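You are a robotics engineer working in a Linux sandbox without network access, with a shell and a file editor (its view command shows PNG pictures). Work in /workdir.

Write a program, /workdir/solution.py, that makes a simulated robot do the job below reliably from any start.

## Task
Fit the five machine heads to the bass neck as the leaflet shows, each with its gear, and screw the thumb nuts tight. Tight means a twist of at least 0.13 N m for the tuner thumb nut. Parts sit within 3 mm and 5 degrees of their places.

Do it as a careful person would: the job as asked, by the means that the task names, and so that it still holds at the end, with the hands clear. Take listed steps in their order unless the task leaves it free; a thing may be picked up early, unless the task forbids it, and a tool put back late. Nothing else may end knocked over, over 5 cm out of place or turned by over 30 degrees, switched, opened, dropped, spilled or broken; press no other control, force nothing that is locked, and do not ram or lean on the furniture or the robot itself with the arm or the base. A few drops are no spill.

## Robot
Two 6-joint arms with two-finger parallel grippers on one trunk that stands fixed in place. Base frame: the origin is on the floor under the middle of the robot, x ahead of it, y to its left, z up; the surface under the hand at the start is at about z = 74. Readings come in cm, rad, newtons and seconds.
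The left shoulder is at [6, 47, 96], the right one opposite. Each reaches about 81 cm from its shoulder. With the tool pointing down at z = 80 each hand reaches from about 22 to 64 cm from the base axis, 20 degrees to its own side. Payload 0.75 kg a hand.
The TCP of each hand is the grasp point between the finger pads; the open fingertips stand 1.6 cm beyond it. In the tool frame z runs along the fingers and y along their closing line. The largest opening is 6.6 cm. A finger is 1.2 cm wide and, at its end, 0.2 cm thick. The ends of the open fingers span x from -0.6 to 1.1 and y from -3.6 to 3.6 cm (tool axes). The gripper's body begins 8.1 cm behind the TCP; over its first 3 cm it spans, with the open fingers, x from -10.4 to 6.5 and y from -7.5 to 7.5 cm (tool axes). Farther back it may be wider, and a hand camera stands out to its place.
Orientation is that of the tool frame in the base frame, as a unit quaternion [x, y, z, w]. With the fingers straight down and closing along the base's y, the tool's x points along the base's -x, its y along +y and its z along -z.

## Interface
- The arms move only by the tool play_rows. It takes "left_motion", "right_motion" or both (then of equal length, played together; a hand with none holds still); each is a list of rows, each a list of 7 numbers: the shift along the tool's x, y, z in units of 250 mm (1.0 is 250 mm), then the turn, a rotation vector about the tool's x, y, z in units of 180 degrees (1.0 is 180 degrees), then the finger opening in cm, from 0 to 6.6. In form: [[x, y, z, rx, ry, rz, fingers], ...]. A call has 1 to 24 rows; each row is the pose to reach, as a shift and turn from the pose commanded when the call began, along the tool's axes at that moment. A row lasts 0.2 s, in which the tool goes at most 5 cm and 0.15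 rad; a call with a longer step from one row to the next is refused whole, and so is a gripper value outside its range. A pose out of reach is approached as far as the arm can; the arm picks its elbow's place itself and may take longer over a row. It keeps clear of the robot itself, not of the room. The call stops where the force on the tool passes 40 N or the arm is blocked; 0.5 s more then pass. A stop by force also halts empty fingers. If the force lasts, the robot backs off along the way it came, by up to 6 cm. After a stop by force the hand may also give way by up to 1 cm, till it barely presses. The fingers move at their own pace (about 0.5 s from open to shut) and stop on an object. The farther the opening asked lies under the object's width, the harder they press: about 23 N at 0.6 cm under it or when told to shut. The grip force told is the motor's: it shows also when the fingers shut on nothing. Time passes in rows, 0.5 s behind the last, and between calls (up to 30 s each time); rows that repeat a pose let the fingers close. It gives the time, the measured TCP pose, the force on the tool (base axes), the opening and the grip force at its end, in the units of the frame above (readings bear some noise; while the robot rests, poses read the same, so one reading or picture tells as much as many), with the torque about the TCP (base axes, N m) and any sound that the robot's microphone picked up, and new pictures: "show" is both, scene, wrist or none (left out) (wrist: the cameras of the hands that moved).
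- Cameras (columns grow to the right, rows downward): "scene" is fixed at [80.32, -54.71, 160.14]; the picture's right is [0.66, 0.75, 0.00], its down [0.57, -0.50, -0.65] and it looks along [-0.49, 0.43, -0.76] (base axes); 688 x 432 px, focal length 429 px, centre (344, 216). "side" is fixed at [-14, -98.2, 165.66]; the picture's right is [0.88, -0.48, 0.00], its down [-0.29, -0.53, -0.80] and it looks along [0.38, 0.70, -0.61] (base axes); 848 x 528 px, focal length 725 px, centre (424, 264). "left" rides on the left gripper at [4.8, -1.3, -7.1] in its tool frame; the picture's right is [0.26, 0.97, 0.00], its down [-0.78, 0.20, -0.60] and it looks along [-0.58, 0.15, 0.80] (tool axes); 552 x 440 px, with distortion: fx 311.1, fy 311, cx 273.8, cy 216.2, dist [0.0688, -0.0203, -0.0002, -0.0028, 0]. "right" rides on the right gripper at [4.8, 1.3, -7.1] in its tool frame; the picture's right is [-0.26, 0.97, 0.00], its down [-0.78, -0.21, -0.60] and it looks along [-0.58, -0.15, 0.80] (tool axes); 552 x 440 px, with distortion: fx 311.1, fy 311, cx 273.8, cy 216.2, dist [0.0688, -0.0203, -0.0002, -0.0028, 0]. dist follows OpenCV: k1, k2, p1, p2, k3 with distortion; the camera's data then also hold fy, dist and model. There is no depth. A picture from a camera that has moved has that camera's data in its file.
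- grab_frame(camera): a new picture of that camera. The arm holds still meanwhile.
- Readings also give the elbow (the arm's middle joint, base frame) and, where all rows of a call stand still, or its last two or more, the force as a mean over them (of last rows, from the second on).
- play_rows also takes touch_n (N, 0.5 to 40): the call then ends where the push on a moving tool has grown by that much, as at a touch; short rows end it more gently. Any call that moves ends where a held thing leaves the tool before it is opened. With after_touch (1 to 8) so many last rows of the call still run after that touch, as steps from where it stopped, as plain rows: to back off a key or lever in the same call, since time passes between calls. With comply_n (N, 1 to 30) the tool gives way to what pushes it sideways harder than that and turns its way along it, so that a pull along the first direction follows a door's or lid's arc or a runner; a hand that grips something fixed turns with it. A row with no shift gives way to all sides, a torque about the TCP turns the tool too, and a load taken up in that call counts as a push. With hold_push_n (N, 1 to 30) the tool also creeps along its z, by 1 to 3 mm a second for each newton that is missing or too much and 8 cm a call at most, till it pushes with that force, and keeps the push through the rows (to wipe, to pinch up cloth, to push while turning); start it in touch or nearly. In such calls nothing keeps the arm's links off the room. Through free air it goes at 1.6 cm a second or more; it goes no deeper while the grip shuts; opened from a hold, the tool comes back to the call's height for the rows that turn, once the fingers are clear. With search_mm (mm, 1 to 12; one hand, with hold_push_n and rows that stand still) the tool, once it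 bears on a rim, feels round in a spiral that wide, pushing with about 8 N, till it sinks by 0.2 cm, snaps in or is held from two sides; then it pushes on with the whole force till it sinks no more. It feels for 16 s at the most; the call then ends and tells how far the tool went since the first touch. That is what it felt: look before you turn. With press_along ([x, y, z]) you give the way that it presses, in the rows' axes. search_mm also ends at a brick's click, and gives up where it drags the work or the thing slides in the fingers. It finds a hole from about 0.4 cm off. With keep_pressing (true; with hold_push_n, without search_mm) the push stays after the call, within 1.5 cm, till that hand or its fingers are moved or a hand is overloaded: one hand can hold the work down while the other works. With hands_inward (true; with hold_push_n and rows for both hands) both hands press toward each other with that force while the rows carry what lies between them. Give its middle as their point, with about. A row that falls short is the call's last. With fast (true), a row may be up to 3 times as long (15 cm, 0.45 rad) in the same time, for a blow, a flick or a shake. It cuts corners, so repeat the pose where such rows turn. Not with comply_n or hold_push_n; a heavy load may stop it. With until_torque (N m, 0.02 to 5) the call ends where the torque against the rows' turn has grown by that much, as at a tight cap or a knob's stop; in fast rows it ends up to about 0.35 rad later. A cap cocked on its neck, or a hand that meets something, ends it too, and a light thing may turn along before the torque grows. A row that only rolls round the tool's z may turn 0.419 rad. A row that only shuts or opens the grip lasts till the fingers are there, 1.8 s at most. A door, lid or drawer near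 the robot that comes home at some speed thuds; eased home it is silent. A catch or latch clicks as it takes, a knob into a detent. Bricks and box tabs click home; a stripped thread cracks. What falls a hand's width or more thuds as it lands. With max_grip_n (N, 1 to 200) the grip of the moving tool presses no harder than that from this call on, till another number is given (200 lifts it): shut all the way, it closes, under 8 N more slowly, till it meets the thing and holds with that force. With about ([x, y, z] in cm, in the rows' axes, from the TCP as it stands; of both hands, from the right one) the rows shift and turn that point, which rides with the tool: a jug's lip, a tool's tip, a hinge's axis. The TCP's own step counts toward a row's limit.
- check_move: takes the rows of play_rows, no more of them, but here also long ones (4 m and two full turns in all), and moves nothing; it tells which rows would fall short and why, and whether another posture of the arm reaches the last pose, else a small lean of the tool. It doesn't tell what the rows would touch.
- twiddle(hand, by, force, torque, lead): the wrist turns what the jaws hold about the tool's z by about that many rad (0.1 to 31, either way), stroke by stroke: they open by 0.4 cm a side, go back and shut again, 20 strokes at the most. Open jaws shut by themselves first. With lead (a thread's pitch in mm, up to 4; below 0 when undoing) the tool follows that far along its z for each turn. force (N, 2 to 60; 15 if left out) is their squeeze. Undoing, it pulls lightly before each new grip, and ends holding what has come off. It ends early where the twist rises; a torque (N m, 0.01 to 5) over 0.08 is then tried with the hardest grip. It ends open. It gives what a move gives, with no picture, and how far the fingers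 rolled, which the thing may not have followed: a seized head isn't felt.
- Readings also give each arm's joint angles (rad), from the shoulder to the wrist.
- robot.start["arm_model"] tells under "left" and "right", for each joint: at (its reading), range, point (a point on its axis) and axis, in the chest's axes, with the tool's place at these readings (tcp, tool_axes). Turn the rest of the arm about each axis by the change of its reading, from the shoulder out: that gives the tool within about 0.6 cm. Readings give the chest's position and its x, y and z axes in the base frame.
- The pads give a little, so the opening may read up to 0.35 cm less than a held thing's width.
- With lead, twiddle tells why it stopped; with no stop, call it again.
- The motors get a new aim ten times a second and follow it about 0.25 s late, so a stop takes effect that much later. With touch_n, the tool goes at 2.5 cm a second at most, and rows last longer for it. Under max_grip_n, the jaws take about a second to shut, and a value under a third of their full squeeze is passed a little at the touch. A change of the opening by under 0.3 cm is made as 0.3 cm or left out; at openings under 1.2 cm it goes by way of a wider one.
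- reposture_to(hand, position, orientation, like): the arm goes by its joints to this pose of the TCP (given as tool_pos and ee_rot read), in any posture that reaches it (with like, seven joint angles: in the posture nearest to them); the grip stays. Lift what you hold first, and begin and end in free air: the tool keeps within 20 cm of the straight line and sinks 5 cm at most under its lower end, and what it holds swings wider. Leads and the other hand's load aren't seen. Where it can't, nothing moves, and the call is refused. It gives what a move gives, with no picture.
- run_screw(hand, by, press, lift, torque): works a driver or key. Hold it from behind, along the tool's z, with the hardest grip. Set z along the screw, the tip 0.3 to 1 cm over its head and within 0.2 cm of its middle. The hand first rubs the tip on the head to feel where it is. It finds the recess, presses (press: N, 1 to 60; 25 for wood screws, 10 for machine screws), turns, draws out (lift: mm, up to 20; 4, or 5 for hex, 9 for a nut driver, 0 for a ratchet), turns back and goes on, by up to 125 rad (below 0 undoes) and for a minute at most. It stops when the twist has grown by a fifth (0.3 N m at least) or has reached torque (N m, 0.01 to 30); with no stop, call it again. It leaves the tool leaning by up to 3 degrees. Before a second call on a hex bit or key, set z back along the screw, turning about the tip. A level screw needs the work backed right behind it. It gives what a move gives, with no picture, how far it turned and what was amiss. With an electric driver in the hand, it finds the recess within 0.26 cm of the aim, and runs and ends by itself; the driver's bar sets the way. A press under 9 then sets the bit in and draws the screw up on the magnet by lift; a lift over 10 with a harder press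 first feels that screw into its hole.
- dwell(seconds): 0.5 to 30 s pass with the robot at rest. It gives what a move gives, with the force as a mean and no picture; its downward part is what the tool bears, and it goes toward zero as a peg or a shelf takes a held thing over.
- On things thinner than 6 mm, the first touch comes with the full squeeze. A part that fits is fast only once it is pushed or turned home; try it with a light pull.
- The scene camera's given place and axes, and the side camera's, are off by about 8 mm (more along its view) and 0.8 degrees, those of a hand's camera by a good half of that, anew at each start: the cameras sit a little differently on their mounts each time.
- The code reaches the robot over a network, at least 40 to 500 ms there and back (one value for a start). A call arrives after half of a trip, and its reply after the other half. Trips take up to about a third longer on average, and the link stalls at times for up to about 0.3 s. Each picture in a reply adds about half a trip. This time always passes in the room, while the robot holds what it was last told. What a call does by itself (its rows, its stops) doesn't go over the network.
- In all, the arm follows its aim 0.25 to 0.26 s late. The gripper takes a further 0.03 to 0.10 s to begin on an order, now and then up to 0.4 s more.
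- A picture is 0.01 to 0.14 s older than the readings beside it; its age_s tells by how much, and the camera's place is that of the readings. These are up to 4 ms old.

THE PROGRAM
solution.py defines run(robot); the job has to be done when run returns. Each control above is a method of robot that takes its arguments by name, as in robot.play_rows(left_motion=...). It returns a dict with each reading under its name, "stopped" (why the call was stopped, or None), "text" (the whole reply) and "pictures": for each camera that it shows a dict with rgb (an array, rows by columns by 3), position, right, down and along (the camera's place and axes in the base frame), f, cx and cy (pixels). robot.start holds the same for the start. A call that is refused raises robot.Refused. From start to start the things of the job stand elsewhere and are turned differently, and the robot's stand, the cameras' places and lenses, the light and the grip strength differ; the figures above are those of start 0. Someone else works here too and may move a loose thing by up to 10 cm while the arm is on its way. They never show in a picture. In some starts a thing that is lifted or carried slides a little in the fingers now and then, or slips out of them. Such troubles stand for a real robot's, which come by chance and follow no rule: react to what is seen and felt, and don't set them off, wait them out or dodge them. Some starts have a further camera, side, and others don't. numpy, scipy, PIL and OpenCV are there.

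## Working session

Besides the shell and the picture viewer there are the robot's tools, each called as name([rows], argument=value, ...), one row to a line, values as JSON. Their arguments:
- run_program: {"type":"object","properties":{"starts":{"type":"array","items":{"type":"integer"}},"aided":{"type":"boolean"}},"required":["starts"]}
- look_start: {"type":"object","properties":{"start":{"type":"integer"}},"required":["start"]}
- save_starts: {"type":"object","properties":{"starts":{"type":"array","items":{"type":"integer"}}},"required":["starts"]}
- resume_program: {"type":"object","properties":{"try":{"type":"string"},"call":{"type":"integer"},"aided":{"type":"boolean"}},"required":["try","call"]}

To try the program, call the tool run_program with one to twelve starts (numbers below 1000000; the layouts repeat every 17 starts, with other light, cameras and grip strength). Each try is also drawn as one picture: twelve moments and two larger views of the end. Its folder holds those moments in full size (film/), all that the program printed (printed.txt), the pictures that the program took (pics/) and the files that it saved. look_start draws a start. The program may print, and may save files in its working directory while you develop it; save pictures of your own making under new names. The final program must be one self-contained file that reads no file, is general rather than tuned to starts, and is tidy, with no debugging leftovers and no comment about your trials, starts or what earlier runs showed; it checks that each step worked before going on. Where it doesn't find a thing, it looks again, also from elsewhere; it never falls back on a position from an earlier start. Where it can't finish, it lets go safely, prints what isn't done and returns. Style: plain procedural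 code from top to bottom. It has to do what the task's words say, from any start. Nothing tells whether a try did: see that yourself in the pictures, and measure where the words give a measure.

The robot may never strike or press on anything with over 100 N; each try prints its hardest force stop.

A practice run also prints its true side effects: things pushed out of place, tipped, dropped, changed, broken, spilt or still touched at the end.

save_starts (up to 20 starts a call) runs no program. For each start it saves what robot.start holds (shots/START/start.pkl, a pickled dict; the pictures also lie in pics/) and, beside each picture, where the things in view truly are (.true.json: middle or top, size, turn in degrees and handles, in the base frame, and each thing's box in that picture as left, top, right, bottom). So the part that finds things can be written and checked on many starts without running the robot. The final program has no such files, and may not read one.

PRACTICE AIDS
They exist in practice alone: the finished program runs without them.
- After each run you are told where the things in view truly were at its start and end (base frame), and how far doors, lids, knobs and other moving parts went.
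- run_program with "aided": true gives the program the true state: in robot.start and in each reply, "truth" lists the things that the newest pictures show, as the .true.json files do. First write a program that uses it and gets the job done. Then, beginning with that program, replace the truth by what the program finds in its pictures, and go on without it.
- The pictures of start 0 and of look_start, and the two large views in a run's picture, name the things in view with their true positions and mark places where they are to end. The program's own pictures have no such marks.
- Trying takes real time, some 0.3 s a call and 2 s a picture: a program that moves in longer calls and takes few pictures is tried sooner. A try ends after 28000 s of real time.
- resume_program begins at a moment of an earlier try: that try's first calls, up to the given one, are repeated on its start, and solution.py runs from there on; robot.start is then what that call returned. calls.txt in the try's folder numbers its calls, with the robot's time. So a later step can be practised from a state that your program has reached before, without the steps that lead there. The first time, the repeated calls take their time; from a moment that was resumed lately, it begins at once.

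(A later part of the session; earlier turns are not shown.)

View /workdir/v/a.png

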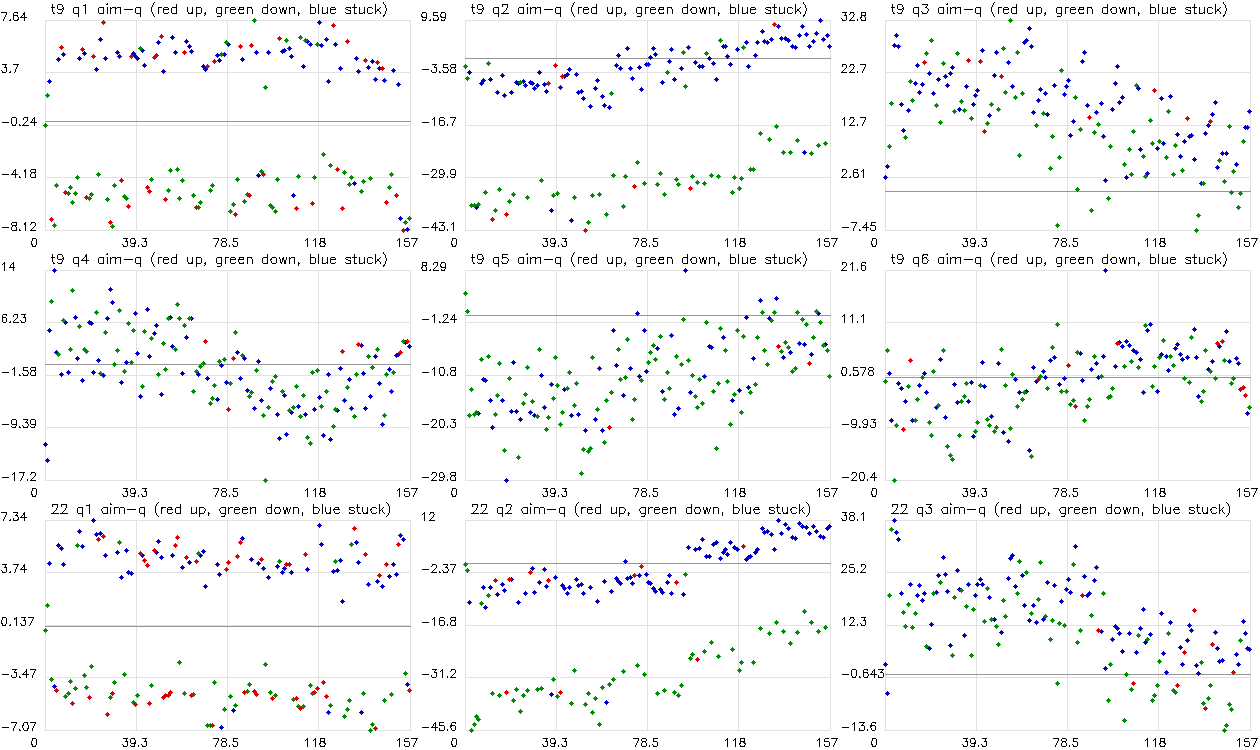

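```bash
cd /workdir && ls && wc -l src/*.py dev/*.py && cat src/10_math.py src/20_arm.py
```

```text
dev
exp
old
pics
runs
shots
solution.py
src
start0
v
   100 src/10_math.py
   159 src/20_arm.py
    80 src/30_camera.py
   177 src/35_room.py
   114 src/40_holes.py
    92 src/45_survey.py
   163 src/50_shapes.py
   183 src/55_find.py
   128 src/60_grasps.py
   153 src/65_handle.py
    72 src/80_job.py
    28 dev/arm.py
    62 dev/ba.py
    42 dev/ba2.py
    48 dev/base0.py
     9 dev/build.py
    27 dev/feas.py
    59 dev/fit0.py
     8 dev/init.py
    21 dev/kin0.py
    33 dev/kin1.py
    31 dev/lib.py
    25 dev/mock.py
    19 dev/plot.py
    22 dev/rect.py
    14 dev/sheet.py
    14 dev/show.py
     5 dev/sub.py
    25 dev/t1.py
    29 dev/t2.py
    18 dev/t3.py
    66 dev/tools.py
    45 dev/vis0.py
  2071 total
"""Fit five machine heads, their gears and their thumb nuts to the bass neck.

Lengths are in cm. Places are given in the board's frame: its origin is on the floor under
the middle of the work board, x runs across the board away from the robot, y along it toward
the headstock, z up. Each arm is calibrated against the holes in the headstock and the racks.
"""
from types import SimpleNamespace

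import cv2
import numpy as np
from scipy import ndimage
from scipy.spatial.transform import Rotation

inv, norm = np.linalg.inv, np.linalg.norm
UP = np.array([0.0, 0.0, 1.0])
DOWN = np.diag([-1.0, 1.0, -1.0])
job = SimpleNamespace()


class Trouble(Exception):
    """A step that did not work."""


# ---------------------------------------------------------------- poses

def turn(vector):
    return cv2.Rodrigues(np.asarray(vector, float))[0]


def turn_of(R):
    return Rotation.from_matrix(R[..., :3, :3]).as_rotvec()


def rot_x(a):
    return turn([a, 0, 0])


def rot_y(a):
    return turn([0, a, 0])


def rot_z(a):
    return turn([0, 0, a])


def unit(v):
    return np.asarray(v, float) / norm(v, axis=-1, keepdims=True)


def wrap(a):
    return (a + np.pi) % (2 * np.pi) - np.pi


def pose(R=np.eye(3), p=(0, 0, 0)):
    T = np.eye(4)
    T[:3, :3], T[:3, 3] = R, p
    return T


def shifted(T, by):
    return pose(p=by) @ T


def turned(T, vector, about):
    R = turn(vector)
    return pose(R, about - R @ about) @ T


def nudged(T, x):
    """T moved in its own axes by a shift x[:3] and a turn x[3:]."""
    return T @ pose(turn(x[3:6]), x[:3])


def apply(T, points):
    return np.asarray(points, float) @ T[:3, :3].T + T[:3, 3]


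def blend(A, B, share):
    R = turn(turn_of(B[:3, :3] @ A[:3, :3].T) * share) @ A[:3, :3]
    return pose(R, A[:3, 3] + (B[:3, 3] - A[:3, 3]) * share)


def gap(A, B):
    """Distance and angle between two poses."""
    cos = (np.trace(A[:3, :3].T @ B[:3, :3]) - 1) / 2
    return norm(A[:3, 3] - B[:3, 3]), np.arccos(np.clip(cos, -1, 1))


def solve(residual, x, spread, scale, rounds=4):
    """Robust least squares with a Gaussian prior about zero; gives x and its information."""
    x, prior = np.array(x, float), np.diag(1 / np.square(spread))
    for _ in range(rounds):
        r = residual(x)
        J = np.stack([(residual(x + 1e-5 * e) - r) / 1e-5 for e in np.eye(len(x))], 1) / scale
        w = 1 / (1 + (r / (2 * scale)) ** 2)
        information = J.T @ (J * w[:, None]) + prior
        x -= np.linalg.solve(information, J.T @ (w * r / scale) + prior @ x)
    return x, information


# ---------------------------------------------------------------- the arms

SIDE = {"left": -1, "right": 1}
OTHER = {"left": "right", "right": "left"}
UPPER_ARM, FOREARM, HAND, ELBOW_OFFSET = 30.59, 30.0, 19.975, 0.1974
LOWEST = np.array([-2.95, -1.7, 0.42, -2.95, 0.16, -2.98])
HIGHEST = np.array([2.95, 1.2, 2.98, 2.95, 2.14, 2.98])
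FRICTION = np.array([4.5, 14.0, 2.0, 1.0, 0.5, 2.5]) / 1000   # rad by which a joint trails its aim
WIDE = 6.6


def shoulder(hand):
    return np.array([6.0, -47.0 * SIDE[hand], 96.0])


def links(hand, q):
    """Axis and place of each joint, and the tool's pose, in the base frame."""
    s, start = SIDE[hand], shoulder(hand)
    A = rot_z(s * q[0])
    elbow = start + A @ rot_y(q[1] + ELBOW_OFFSET)[:, 2] * UPPER_ARM
    B = A @ rot_y(q[1] + q[2])
    wrist = elbow + B[:, 2] * FOREARM
    C = B @ rot_z(s * q[3])
    R = C @ rot_y(q[4]) @ rot_z(s * q[5])
    axes = np.array([s * UP, A[:, 1], A[:, 1], s * B[:, 2], C[:, 1], s * R[:, 2]])
    return axes, np.array([start, start, elbow, wrist, wrist, wrist]), pose(R, wrist + R[:, 2] * HAND)


def forward(hand, q):
    return links(hand, q)[2]


def jacobian(hand, q):
    axes, places, T = links(hand, q)
    return np.vstack([np.cross(axes, T[:3, 3] - places).T, axes.T])


def inverse(hand, T):
    """Joint angles for one or many tool poses in the base frame; a stretched arm if too far."""
    s = SIDE[hand]
    w = T[..., :3, 3] - T[..., :3, 2] * HAND - shoulder(hand)
    d = norm(w, axis=-1)
    swing, slope = np.arctan2(w[..., 1], w[..., 0]), np.arccos(w[..., 2] / d)
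    a = np.arccos(np.clip((UPPER_ARM ** 2 + d * d - FOREARM ** 2) / (2 * UPPER_ARM * d), -1, 1))
    b = np.arccos(np.clip((FOREARM ** 2 + d * d - UPPER_ARM ** 2) / (2 * FOREARM * d), -1, 1))
    forearm = Rotation.from_euler("ZY", np.stack([swing, slope + b], -1)).as_matrix()
    M = np.swapaxes(forearm, -1, -2) @ T[..., :3, :3]
    return np.stack([s * swing, slope - a - ELBOW_OFFSET, a + b + ELBOW_OFFSET,
                     s * np.arctan2(M[..., 1, 2], M[..., 0, 2]), np.arccos(np.clip(M[..., 2, 2], -1, 1)),
                     s * np.arctan2(M[..., 2, 1], -M[..., 2, 0])], -1)


def slack(q):
    """How far the joint nearest to the end of its useful range is from it."""
    return (np.minimum(q - LOWEST, HIGHEST - q) * [1, 1.5, 1, 1, 1, 1]).min(-1)


def true_pose(hand, q, calibration=None):
    """Where the tool truly is on the board when its joints read q."""
    c = job.arm[hand].calibration if calibration is None else calibration
    return shifted(forward(hand, q + c[:6]), -c[12:15])


def joints_for(hand, T):
    """The joint readings that truly put the tool at T."""
    c = job.arm[hand].calibration
    return inverse(hand, shifted(T, c[12:15])) - c[:6]


def tool(hand):
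    return true_pose(hand, job.arm[hand].q)


def note(reply):
    job.reply = reply
    for hand, arm in job.arm.items():
        arm.read = pose(Rotation.from_quat(reply[hand + "_ee_rot"]).as_matrix(), reply[hand + "_tool_pos"])
        arm.joints = np.delete(reply[hand + "_joint angles"], 2)
        arm.q, arm.width = reading(hand, arm.read), reply[hand + "_width"]
        arm.force, arm.moment = np.array(reply[hand + "_contact_force"]), np.array(reply[hand + "_moment"])


def reading(hand, T):
    """The joint angles of a pose that the arm has just read, with its wrist bent as it is."""
    q = inverse(hand, T)
    if job.arm[hand].joints[4] < 0:
        q[3:] = wrap(q[3] + np.pi), -q[4], wrap(q[5] + np.pi)
    return q


def play(hand, aims, openings=None, **options):
    """Send tool aims (base frame) as rows. Gives the reason if the robot stopped."""
    arm = job.arm[hand]
    openings = np.broadcast_to(arm.opening if openings is None else openings, len(aims))
    show, done = options.pop("show", None), 0
    while done < len(aims):
        rows = []
        for aim, opening in zip(aims[done:done + 24], openings[done:]):
            D = inv(arm.aim) @ aim
            if norm(turn_of(D)) > 2.6:
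                break
            rows.append([round(float(v), 8) for v in (*D[:3, 3] / 25, *turn_of(D) / np.pi, opening)])
        done += len(rows)
        if show and done == len(aims):
            options["show"] = show
        note(job.robot.play_rows(**{hand + "_motion": rows}, **options))
        arm.aim, arm.opening = aims[done - 1], rows[-1][6]
        if job.reply["stopped"] or "out of reach" in job.reply["text"]:
            arm.aim, arm.bias = arm.read, np.zeros(6)
            return job.reply["stopped"] or "out of reach"
    return None


def aims_for(hand, path):
    """Aims that lead through these joint readings, each joint ahead by its friction and its usual miss."""
    arm = job.arm[hand]
    last, aims = arm.q.copy(), []
    for q in path:
        moves = abs(q - last) > 0.0003
        arm.way[moves], last[moves] = np.sign(q - last)[moves], q[moves]
        aim, before = forward(hand, q + arm.bias + arm.way * FRICTION), aims[-1] if aims else arm.aim
        steps = int(max(gap(before, aim) / np.array([4.8, 0.145]))) + 1
        aims += [blend(before, aim, (k + 1) / steps) for k in range(steps)]
    return aims


def follow(hand, path, opening=None, learn=0.6, **options):
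    """Go through joint readings and learn from the miss at the end. Gives the reason if the robot stopped."""
    arm, aims = job.arm[hand], aims_for(hand, path)
    q0 = arm.q  # DEV
    stopped = play(hand, aims + aims[-1:], opening, **options)
    LOG.append(dict(tag='follow', hand=hand, n=job.robot.n, q0=q0, path=np.array(path), aims=inverse(hand, np.array(aims)), q=arm.q, way=arm.way.copy(), bias=arm.bias.copy(), stopped=stopped, held=bool(arm.part), force=arm.force))  # DEV
    if not stopped:
        J = jacobian(hand, arm.q) * np.repeat([1, 10], 3)[:, None]
        miss = np.linalg.solve(J.T @ J + np.eye(6), J.T @ J @ wrap(path[-1] - arm.q))
        arm.bias = np.clip(arm.bias + learn * miss, -0.04, 0.04)
    return stopped


def between(start, goal, step):
    n = int(max(gap(start, goal) / np.array([step, 0.05 * step]))) + 1
    return np.array([blend(start, goal, (k + 1) / n) for k in range(n)])


def move(hand, goal, step=1.0, opening=None, learn=0.6, **options):
    """Move the tool straight to the goal."""
    path = joints_for(hand, between(tool(hand), goal, step))
    if abs(np.diff(np.vstack([job.arm[hand].q, path]), axis=0)).max() > 1:
        raise Trouble("the %s arm can't go straight there" % hand)
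    stopped = follow(hand, path, opening, learn, **options)
    if stopped:
        raise Trouble("the %s hand was stopped: %s" % (hand, stopped))


def set_fingers(hand, opening, **options):
    play(hand, [job.arm[hand].aim] * 2, opening, **options)
    return job.arm[hand].width
```

```bash
cd /workdir && cat src/30_camera.py src/35_room.py src/40_holes.py
```

```text
# ---------------------------------------------------------------- pictures

def nominal_mount(hand):
    s = SIDE[hand]
    axes = [[-s * 0.2563, -0.776, -0.5766], [0.9666, -s * 0.2056, -s * 0.1527], [0, -0.5966, 0.8026]]
    return pose(Rotation.from_matrix(axes).as_matrix(), [4.8, 1.3 * s, -7.05])


MOUNT = {hand: nominal_mount(hand) for hand in SIDE}
MAT_TINT = (0.65, -0.08)


def tints(rgb):
    """How much redder and how much bluer than green each pixel is."""
    level = np.log(rgb.astype(np.float32) + 6)
    return level[..., 0] - level[..., 1], level[..., 2] - level[..., 1]


def as_view(hand, picture):
    """A hand camera's picture together with the joint readings that belong to it."""
    arm = job.arm[hand]
    axes = Rotation.from_matrix(np.stack([picture[k] for k in ("right", "down", "along")], 1)).as_matrix()
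    q = reading(hand, pose(axes @ MOUNT[hand][:3, :3].T, arm.read[:3, 3]))
    K = np.array([[picture["f"], 0, picture["cx"]], [0, picture["fy"], picture["cy"]], [0, 0, 1]])
    rgb = np.asarray(picture["rgb"], np.uint8)
    red, blue = tints(cv2.resize(rgb, None, fx=0.2, fy=0.2, interpolation=cv2.INTER_AREA))
    mat = (red > 0.4) & (abs(blue) < 0.22)
    if mat.mean() > 0.1:
        arm.casts.append([np.median(red[mat]) - MAT_TINT[0], 0, np.median(blue[mat]) - MAT_TINT[1]])
    return SimpleNamespace(hand=hand, q=q, width=arm.width, K=K, dist=np.array(picture["dist"], float), rgb=rgb, maps={},
                           gains=np.exp(-np.median(arm.casts[-15:], 0)).astype(np.float32),
                           other=(job.arm[OTHER[hand]].q, job.arm[OTHER[hand]].width))


def snap(hand):
    play(hand, [job.arm[hand].aim], show="wrist")
    return as_view(hand, job.reply["pictures"][hand])


def mount(hand, calibration=None):
    c = job.arm[hand].calibration if calibration is None else calibration
    return nudged(MOUNT[hand], c[6:12])


def camera(view, calibration=None):
    return true_pose(view.hand, view.q, calibration) @ mount(view.hand, calibration)


def project(view, points):
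    """Pixels of points given in the camera's frame."""
    depth = np.maximum(points[..., 2], 0.3)
    x, y = points[..., 0] / depth, points[..., 1] / depth
    k1, k2, p1, p2 = view.dist[:4]
    r = np.minimum(x * x + y * y, 2.0)
    g = 1 + k1 * r + k2 * r * r
    flat = np.stack([x * g + 2 * p1 * x * y + p2 * (r + 2 * x * x), y * g + p1 * (r + 2 * y * y) + 2 * p2 * x * y], -1)
    return flat * np.diag(view.K)[:2] + view.K[:2, 2]


def on_level(view, C, pixels, z):
    """Where the rays through these pixels meet the level z."""
    flat = cv2.undistortPoints(np.asarray(pixels, float).reshape(-1, 1, 2), view.K, view.dist)[:, 0]
    rays = np.c_[flat, np.ones(len(flat))] @ C[:3, :3].T
    return C[:3, 3] + rays * ((z - C[2, 3]) / np.minimum(rays[:, 2], -0.02))[:, None]


def in_frame(view, pixels, margin=3):
    return ((pixels > margin) & (pixels < np.array(view.rgb.shape[1::-1]) - 1 - margin)).all(-1)


def sample(image, pixels):
    pixels = pixels.astype(np.float32)
    return cv2.remap(image, pixels[..., 0], pixels[..., 1], cv2.INTER_LINEAR, borderMode=cv2.BORDER_REPLICATE)


def circle(radius, n, z=0.0):
    a = np.arange(n) * 2 * np.pi / n
    return np.stack([radius * np.cos(a), radius * np.sin(a), np.full(n, z)], 1)


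# ---------------------------------------------------------------- keeping clear

def box(low, high):
    low, high = np.array(low, float), np.array(high, float)
    return SimpleNamespace(T=pose(p=(low + high) / 2), half=(high - low) / 2, round=False)


def rod(start, end, radius):
    start, end = np.array(start, float), np.array(end, float)
    R = Rotation.align_vectors([end - start], [UP])[0].as_matrix()
    return SimpleNamespace(T=pose(R, (start + end) / 2), half=np.array([radius, radius, norm(end - start) / 2]), round=True)


def placed(T, solids):
    return [SimpleNamespace(T=T @ s.T, half=s.half, round=s.round) for s in solids]


def distance(solids, points, enough=6.0):
    """How far each point is from the nearest solid, up to enough; below zero inside one."""
    flat = points.reshape(-1, 3).astype(np.float32)
    least = np.full(len(flat), enough, np.float32)
    low, high = flat.min(0, initial=1e6) - enough, flat.max(0, initial=-1e6) + enough
    for s in solids:
        reach = abs(s.T[:3, :3]) @ s.half
        if (s.T[:3, 3] - reach < high).all() and (s.T[:3, 3] + reach > low).all():
            x, y, z = abs(s.T[:3, :3].T.astype(np.float32) @ (flat - s.T[:3, 3].astype(np.float32)).T)
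            a, b, c = s.half.astype(np.float32)
            x, y, z = (np.hypot(x, y) - a, -enough, z - c) if s.round else (x - a, y - b, z - c)
            outside = np.sqrt(np.maximum(x, 0) ** 2 + np.maximum(y, 0) ** 2 + np.maximum(z, 0) ** 2)
            least = np.minimum(least, outside + np.minimum(np.maximum(np.maximum(x, y), z), 0))
    return least.reshape(points.shape[:-1])


TABLE_TOP, MAT_TOP, RACK_TOP, NECK_TOP = 74.0, 75.3, 78.7, 79.2
PEGS = [np.array([-6.2, -3.5 - 5.6 * k, 76.1]) for k in range(5)]
BENCH = [box([-22, -200, 50], [200, 200, TABLE_TOP]), box([-17, -53, 60], [17, 53, MAT_TOP])]
NECK = [rod([3.95, y, NECK_TOP + 0.1 - r], [3.95, y + length, NECK_TOP + 0.1 - r], r)
        for y, length, r in [(-12, 16, 2.7), (-24, 12, 2.9), (-36, 12, 3.2), (-53, 17, 3.7)]] + [
    box([0.3, -1.4, 75], [7.6, 1.4, 78.8]), box([0, 4, 77.5], [7.6, 6, NECK_TOP]), box([-1.2, 6, 77.5], [8.7, 14, NECK_TOP]),
    box([-0.7, 14, 77.5], [8.7, 22, NECK_TOP]), rod([3.6, 22.3, 75], [3.6, 22.3, NECK_TOP], 4.3)]
RACKS = [box([-6.1, 38.6, 75], [-1.9, 51.3, RACK_TOP]), box([9.9, 31.4, 75], [14.1, 51.3, RACK_TOP])]
LEAFLET, CLOTH = box([18, -25, 74], [45, 25, 100]), box([19, 25, 74], [45, 70, 80])
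WOOD = BENCH[1:] + NECK[4:] + RACKS
FURNITURE = BENCH + NECK + RACKS + [LEAFLET, CLOTH] + [rod(peg - UP, peg + 0.3 * UP, 0.6) for peg in PEGS]
STAND = [box([-30, -70, 0], [16, 70, 89.3]), rod([0, 0, 89], [0, 0, 180], 7)] + [   # the robot's own, in the base frame
    rod(shoulder(hand) - 8 * UP, shoulder(hand) + 4 * UP, 9) for hand in SIDE]
CLUTTER = box([-22, -60, 74], [18, 70, 81.8])   # all that may lie on the bench

# A finger in the tool's frame, from its tip back: z, least x, greatest x, thickness.
FINGER = np.array([[1.62, -0.12, 0.9, 0.17], [0, -0.8, 1.35, 0.68], [-2, -1.55, 1.95, 1.45],
                   [-4, -2.3, 2.55, 2.1], [-5.4, -2.7, 3.3, 2.25], [-6.3, -2.5, 3.1, 2.25]])
LEVELS = np.array([1.62, 1.1, 0.5, -0.2, -1, -2, -3, -4, -5.4, -6.3])
# The fingers' rail, the camera, the motor's housing and the wrist.
BODY = [box([-3.5, -7.6, -9.5], [2.7, 7.6, -7.3]), box([2.7, -2.5, -9], [6.7, 2.5, -6.6]),
        box([-11, -2.5, -13.7], [-3.5, 2.5, -9.3]), box([-4, -4, -22], [4, 4, -9.5])]


def corners(xs, ys, zs):
    return np.array([[x, y, z] for x in xs for y in ys for z in zs], float)


def skin(solids, spacing):
    """Points on the surface of these solids."""
    points = []
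    for s in solids:
        grid = corners(*[np.linspace(-1, 1, int(2 * half / spacing) + 2) for half in s.half])
        grid = grid[abs(grid).max(1) == 1]
        if s.round:
            grid[:, :2] *= (abs(grid[:, :2]).max(1) / (norm(grid[:, :2], axis=1) + 1e-9))[:, None]
        points.append(apply(s.T, grid * s.half))
    return np.vstack(points)


BODY_POINTS = np.vstack([skin(BODY[:3], 2.3), skin(BODY[3:], 6)])


def finger(side, opening, levels=LEVELS):
    rows = np.stack([np.interp(-levels, -FINGER[:, 0], column) for column in FINGER.T], 1)
    return np.array([[low + (high - low) * x, side * (opening / 2 + y * thick), z]
                     for z, low, high, thick in rows for x in (0, 0.5, 1) for y in (0, 1)])


def gripper_points(opening):
    return np.vstack([finger(-1, opening), finger(1, opening), BODY_POINTS])


def hand_points(hand, opening):
    """Points on the gripper and on what it holds."""
    arm = job.arm[hand]
    held = [apply(arm.hold, skin(arm.part.shape.solids, 1.0))] if arm.part else []
    return np.vstack([gripper_points(opening)] + held)


def gripper_solids(opening):
    rings = [finger(side, opening).reshape(len(LEVELS), -1, 3) for side in (-1, 1)]
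    return BODY + [box(f[k:k + 2].min((0, 1)), f[k:k + 2].max((0, 1))) for f in rings for k in range(len(LEVELS) - 1)]


def arm_solids(hand):
    arm = job.arm[hand]
    start, _, elbow, wrist = links(hand, arm.q + arm.calibration[:6])[1][:4] - arm.calibration[12:15] + [0, 0, 1e-6]
    held = placed(arm.hold, arm.part.shape.solids) if arm.part else []
    return [rod(start, elbow, 4.5), rod(elbow, wrist, 4.5)] + placed(tool(hand), gripper_solids(arm.width) + held)


def part_solids(but=None):
    """The parts that no hand holds."""
    free = [p for p in job.parts if p is not but and all(p is not arm.part for arm in job.arm.values())]
    return [s for p in free for s in placed(p.T, p.shape.solids)]


def obstacles(but=None):
    board = np.mean([arm.calibration[12:15] for arm in job.arm.values()], 0)
    return FURNITURE + placed(pose(p=-board), STAND) + part_solids(but)


def room(poses, points, solids):
    """For each tool pose, how much room these points of the tool have; those farther back need more."""
    places = points @ np.swapaxes(poses[:, :3, :3], 1, 2) + poses[:, None, :3, 3]
    return (distance(solids, places) - 0.08 * np.clip(1.62 - points[:, 2], 0, 15)).min(1)


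def joint_way(a, b):
    n = int(abs(b - a).max() / 0.05) + 1
    return a + (b - a) * (np.arange(1, n + 1) / n)[:, None]


def thinned(hand, path):
    """As few of these joint readings as the longest row allows."""
    kept, poses, last, q = [], [forward(hand, q) for q in path], job.arm[hand].read, job.arm[hand].q
    for k, T in enumerate(poses):
        if k == len(path) - 1 or max(*gap(last, poses[k + 1]) / np.array([4.2, 0.125]), *abs(path[k + 1] - q) / 0.25) > 1:
            kept.append(path[k])
            last, q = T, path[k]
    return kept


def way_out(hand, q, rise, back):
    """Joint readings from q upward, and then back toward the shoulder."""
    T = true_pose(hand, q)
    home = unit((shoulder(hand) - forward(hand, q)[:3, 3]) * [1, 1, 0])
    shares = np.linspace(0, 1, int(rise + back) + 1)[1:, None]
    offsets = rise * np.sqrt(shares) * UP + back * shares ** 2 * home
    return np.vstack([q] + [joints_for(hand, shifted(T, by)) for by in offsets])


def travel(hand, goal, opening=None, **options):
    """Go to the goal, over whatever lies between."""
    arm = job.arm[hand]
    points = hand_points(hand, max(arm.width, opening or 0))
    ends = [arm.q, joints_for(hand, goal)]
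    near = obstacles() + arm_solids(OTHER[hand])
    need = min(1.0, *room(np.array([tool(hand), goal]), points, near) - 0.15)
    short = gap(tool(hand), goal)[0] < 8
    for rise, back in [(0, 0), (3, 0), (6, 0), (6, 4), (10, 0), (10, 6), (15, 4), (15, 12), (5, 15), (22, 12)]:
        outs = [way_out(hand, q, rise, back) for q in ends]
        if any(slack(out).min() < min(slack(out[0]) - 0.01, 0) or abs(np.diff(out, axis=0)).max(initial=0) > 0.6 for out in outs):
            continue
        across = joint_way(outs[0][-1], outs[1][-1])
        path = np.vstack([outs[0][1:], across, outs[1][-2::-1]])
        over = np.array([true_pose(hand, q) for q in across[::2]])
        if (short or room(over, points, [CLUTTER]).min() > 0.5) and \
                room(np.array([true_pose(hand, q) for q in path]), points, near).min() > need:
            stopped = follow(hand, thinned(hand, path), opening, **options)
            if stopped:
                raise Trouble("the %s hand was stopped: %s" % (hand, stopped))
            return
    raise Trouble("no free way for the %s hand" % hand)


def park(hand):
    s = SIDE[hand]
    goal = true_pose(hand, inverse(hand, pose(rot_z(s * 0.3) @ DOWN, [27, -s * 42, 100])))
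    if gap(tool(hand), goal)[0] > 3:
        travel(hand, goal)


# ---------------------------------------------------------------- the board and the calibration

PIN = np.array([0.0, 1.9, 0.0])
# Seats of a machine head, its paddle along the seat's x: the far side of the headstock comes first.
SEATS = [pose(rot_z(a), [x, y, NECK_TOP]) for x, y, a in
         [(6.1, 17.4, 0), (6.1, 11.6, 0), (1.9, 9.6, np.pi), (1.9, 15.4, np.pi), (1.9, 21.2, np.pi)]]
RACK_SEATS = [pose(rot_z(np.pi), [x, y, RACK_TOP]) for x, y in
              [(-4.0, 41.8), (-4.0, 49.0), (12.0, 34.6), (12.0, 41.8), (12.0, 49.0)]]
HOLES = np.array([apply(T, p) for T in SEATS + RACK_SEATS for p in (np.zeros(3), PIN)])
HOLE_RADII = np.array([0.747, 0.252] * 5 + [0.782, 0.317] * 5)
HEADSTOCK = HOLES[:10].mean(0)
# Expected size of: the joints' offsets, the camera's shift and turn on its mount, the board's place,
# and the shift of the racks against the neck.
CALIBRATION_SPREAD = np.array([0.1, 0.02, 0.02, 0.06, 0.06, 0.04, 0.6, 0.6, 0.6, 0.009, 0.009, 0.009, 300, 300, 1, 0.15, 0.15, 0.05])


def dark_spots(view):
    """Pixel place and radius of each round dark spot on a bright ground."""
    green = cv2.GaussianBlur(view.rgb[..., 1].astype(np.float32), (0, 0), 0.6)
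    ground = cv2.morphologyEx(green, cv2.MORPH_CLOSE, np.ones((51, 51), np.uint8))
    spots = []
    for share in (0.72, 0.55):
        dark = ((green < share * ground) & (ground > 100)).astype(np.uint8)
        for contour in cv2.findContours(dark, cv2.RETR_LIST, cv2.CHAIN_APPROX_NONE)[0]:
            if len(contour) < 7:
                continue
            middle, (short, long), _ = cv2.fitEllipse(contour)
            if 0.35 * long < short and long < 60 and abs(cv2.contourArea(contour) / (np.pi * short * long / 4) - 1) < 0.1:
                if all(norm(np.subtract(middle, s[:2])) > 3 for s in spots):
                    spots.append((*middle, long / 2 + 0.5))
    return np.array(spots).reshape(-1, 3)


def hole_middle(view, C, k, near):
    """The pixel of hole k's middle, from its rim about the pixel near; None if the rim isn't whole."""
    local = apply(inv(C), HOLES[k] + np.vstack([circle(HOLE_RADII[k], 32), np.zeros(3)]))
    pixels = project(view, local)
    rim, middle = pixels[:-1], pixels[-1]
    along = np.roll(rim, 1, 0) - np.roll(rim, -1, 0)
    out = unit(np.stack([along[:, 1], -along[:, 0]], 1))
    out *= np.sign(((rim - middle) * out).sum(1))[:, None]
    bright = view.maps.setdefault("bright", view.rgb[..., :2].mean(2, dtype=np.float32))
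    shift, steps = near - rim.mean(0), np.arange(-3.5, 3.6, 0.25)
    for _ in range(2):
        line = sample(bright, (rim + shift)[:, None] + steps[:, None] * out[:, None])
        rise, at = line[:, 8:] - line[:, :-8], steps[4:-4]
        top = rise.max(1)
        w = np.maximum(rise - top[:, None] / 2, 0) * (abs(at - at[rise.argmax(1)][:, None]) < 1.6) + 1e-9
        offset, A = (w * at).sum(1) / w.sum(1), np.c_[out, np.ones(32)]
        good = (top > 10) & in_frame(view, rim + shift)
        if good.sum() < 28:
            return None
        fit = np.linalg.lstsq(A[good], offset[good], rcond=None)[0]
        shift += fit[:2]
    return middle + shift if (A @ fit - offset)[good].std() < 0.4 and abs(fit[2]) < 1.3 else None


def match_holes(view, reach, enough):
    """Tell which dark spots are which holes, if the board lies within reach of where it is thought."""
    C, spots = camera(view), dark_spots(view)
    if len(spots) < enough:
        return None
    places = on_level(view, C, spots[:, :2], NECK_TOP - 0.2)
    radii = spots[:, 2] * apply(inv(C), places)[:, 2] / view.K[0, 0]
    alike = abs(np.log(np.maximum(radii, 0.01)[:, None] / HOLE_RADII)) < 0.45
    tries = []
    for i, k in zip(*np.nonzero(alike & (HOLE_RADII > 0.5))):
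        shift = (places[i] - HOLES[k]) * [1, 1, 0]
        for angle in (0, -0.06, 0.06) if reach > 1 else (0,):
            if norm(shift) < reach:
                moved = apply(turned(pose(p=-shift), [0, 0, angle], HOLES[k]), places)
                miss = norm(moved[:, None, :2] - HOLES[:, :2], axis=2) + 9 * ~alike
                tries.append((np.maximum(1 - (miss.min(0) / 0.8) ** 2, 0).sum(), shift, miss))
    if not tries:
        return None
    score, shift, miss = max(tries, key=lambda t: t[0])
    rival = max([t[0] for t in tries if norm(t[1] - shift) > 1.5], default=0)
    if score < 0.75 * enough or score < rival + 1:
        return None
    middles = {k: hole_middle(view, shifted(C, -shift), k, spots[miss[:, k].argmin(), :2])
               for k in np.nonzero(miss.min(0) < 0.8)[0]}
    view.holes = {k: p for k, p in middles.items() if p is not None}
    return shift if len(view.holes) >= enough - 1 else None


def hole_misses(view, calibration):
    k = np.array(list(view.holes))
    seen = project(view, apply(inv(camera(view, calibration)), HOLES[k] + (k >= 10)[:, None] * calibration[15:18]))
    return (seen - np.array(list(view.holes.values()))).ravel()


def calibrate(hand, view):
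    """Use the holes in this picture, if there are any, to improve the arm's calibration."""
    arm = job.arm[hand]
    n = len(arm.views)
    shift = match_holes(view, 40 if n == 0 else 3.5 if n < 5 else 1.0, 7 if n == 0 else 5 if n < 5 else 3)
    if shift is None:
        return False
    start = arm.calibration.copy()
    if n == 0:
        start[12:15] += shift
    views = arm.views + [view]

    def misses(c):
        return np.concatenate([hole_misses(v, c) for v in views])

    rough = solve(misses, start, CALIBRATION_SPREAD, 10.0, 4)[0] if n < 6 else start
    calibration, information = solve(misses, rough, CALIBRATION_SPREAD, 0.4, 3)
    if np.median(abs(hole_misses(view, calibration))) > 1.5:
        return False
    arm.views, arm.calibration, arm.information = views, calibration, information
    return True
```

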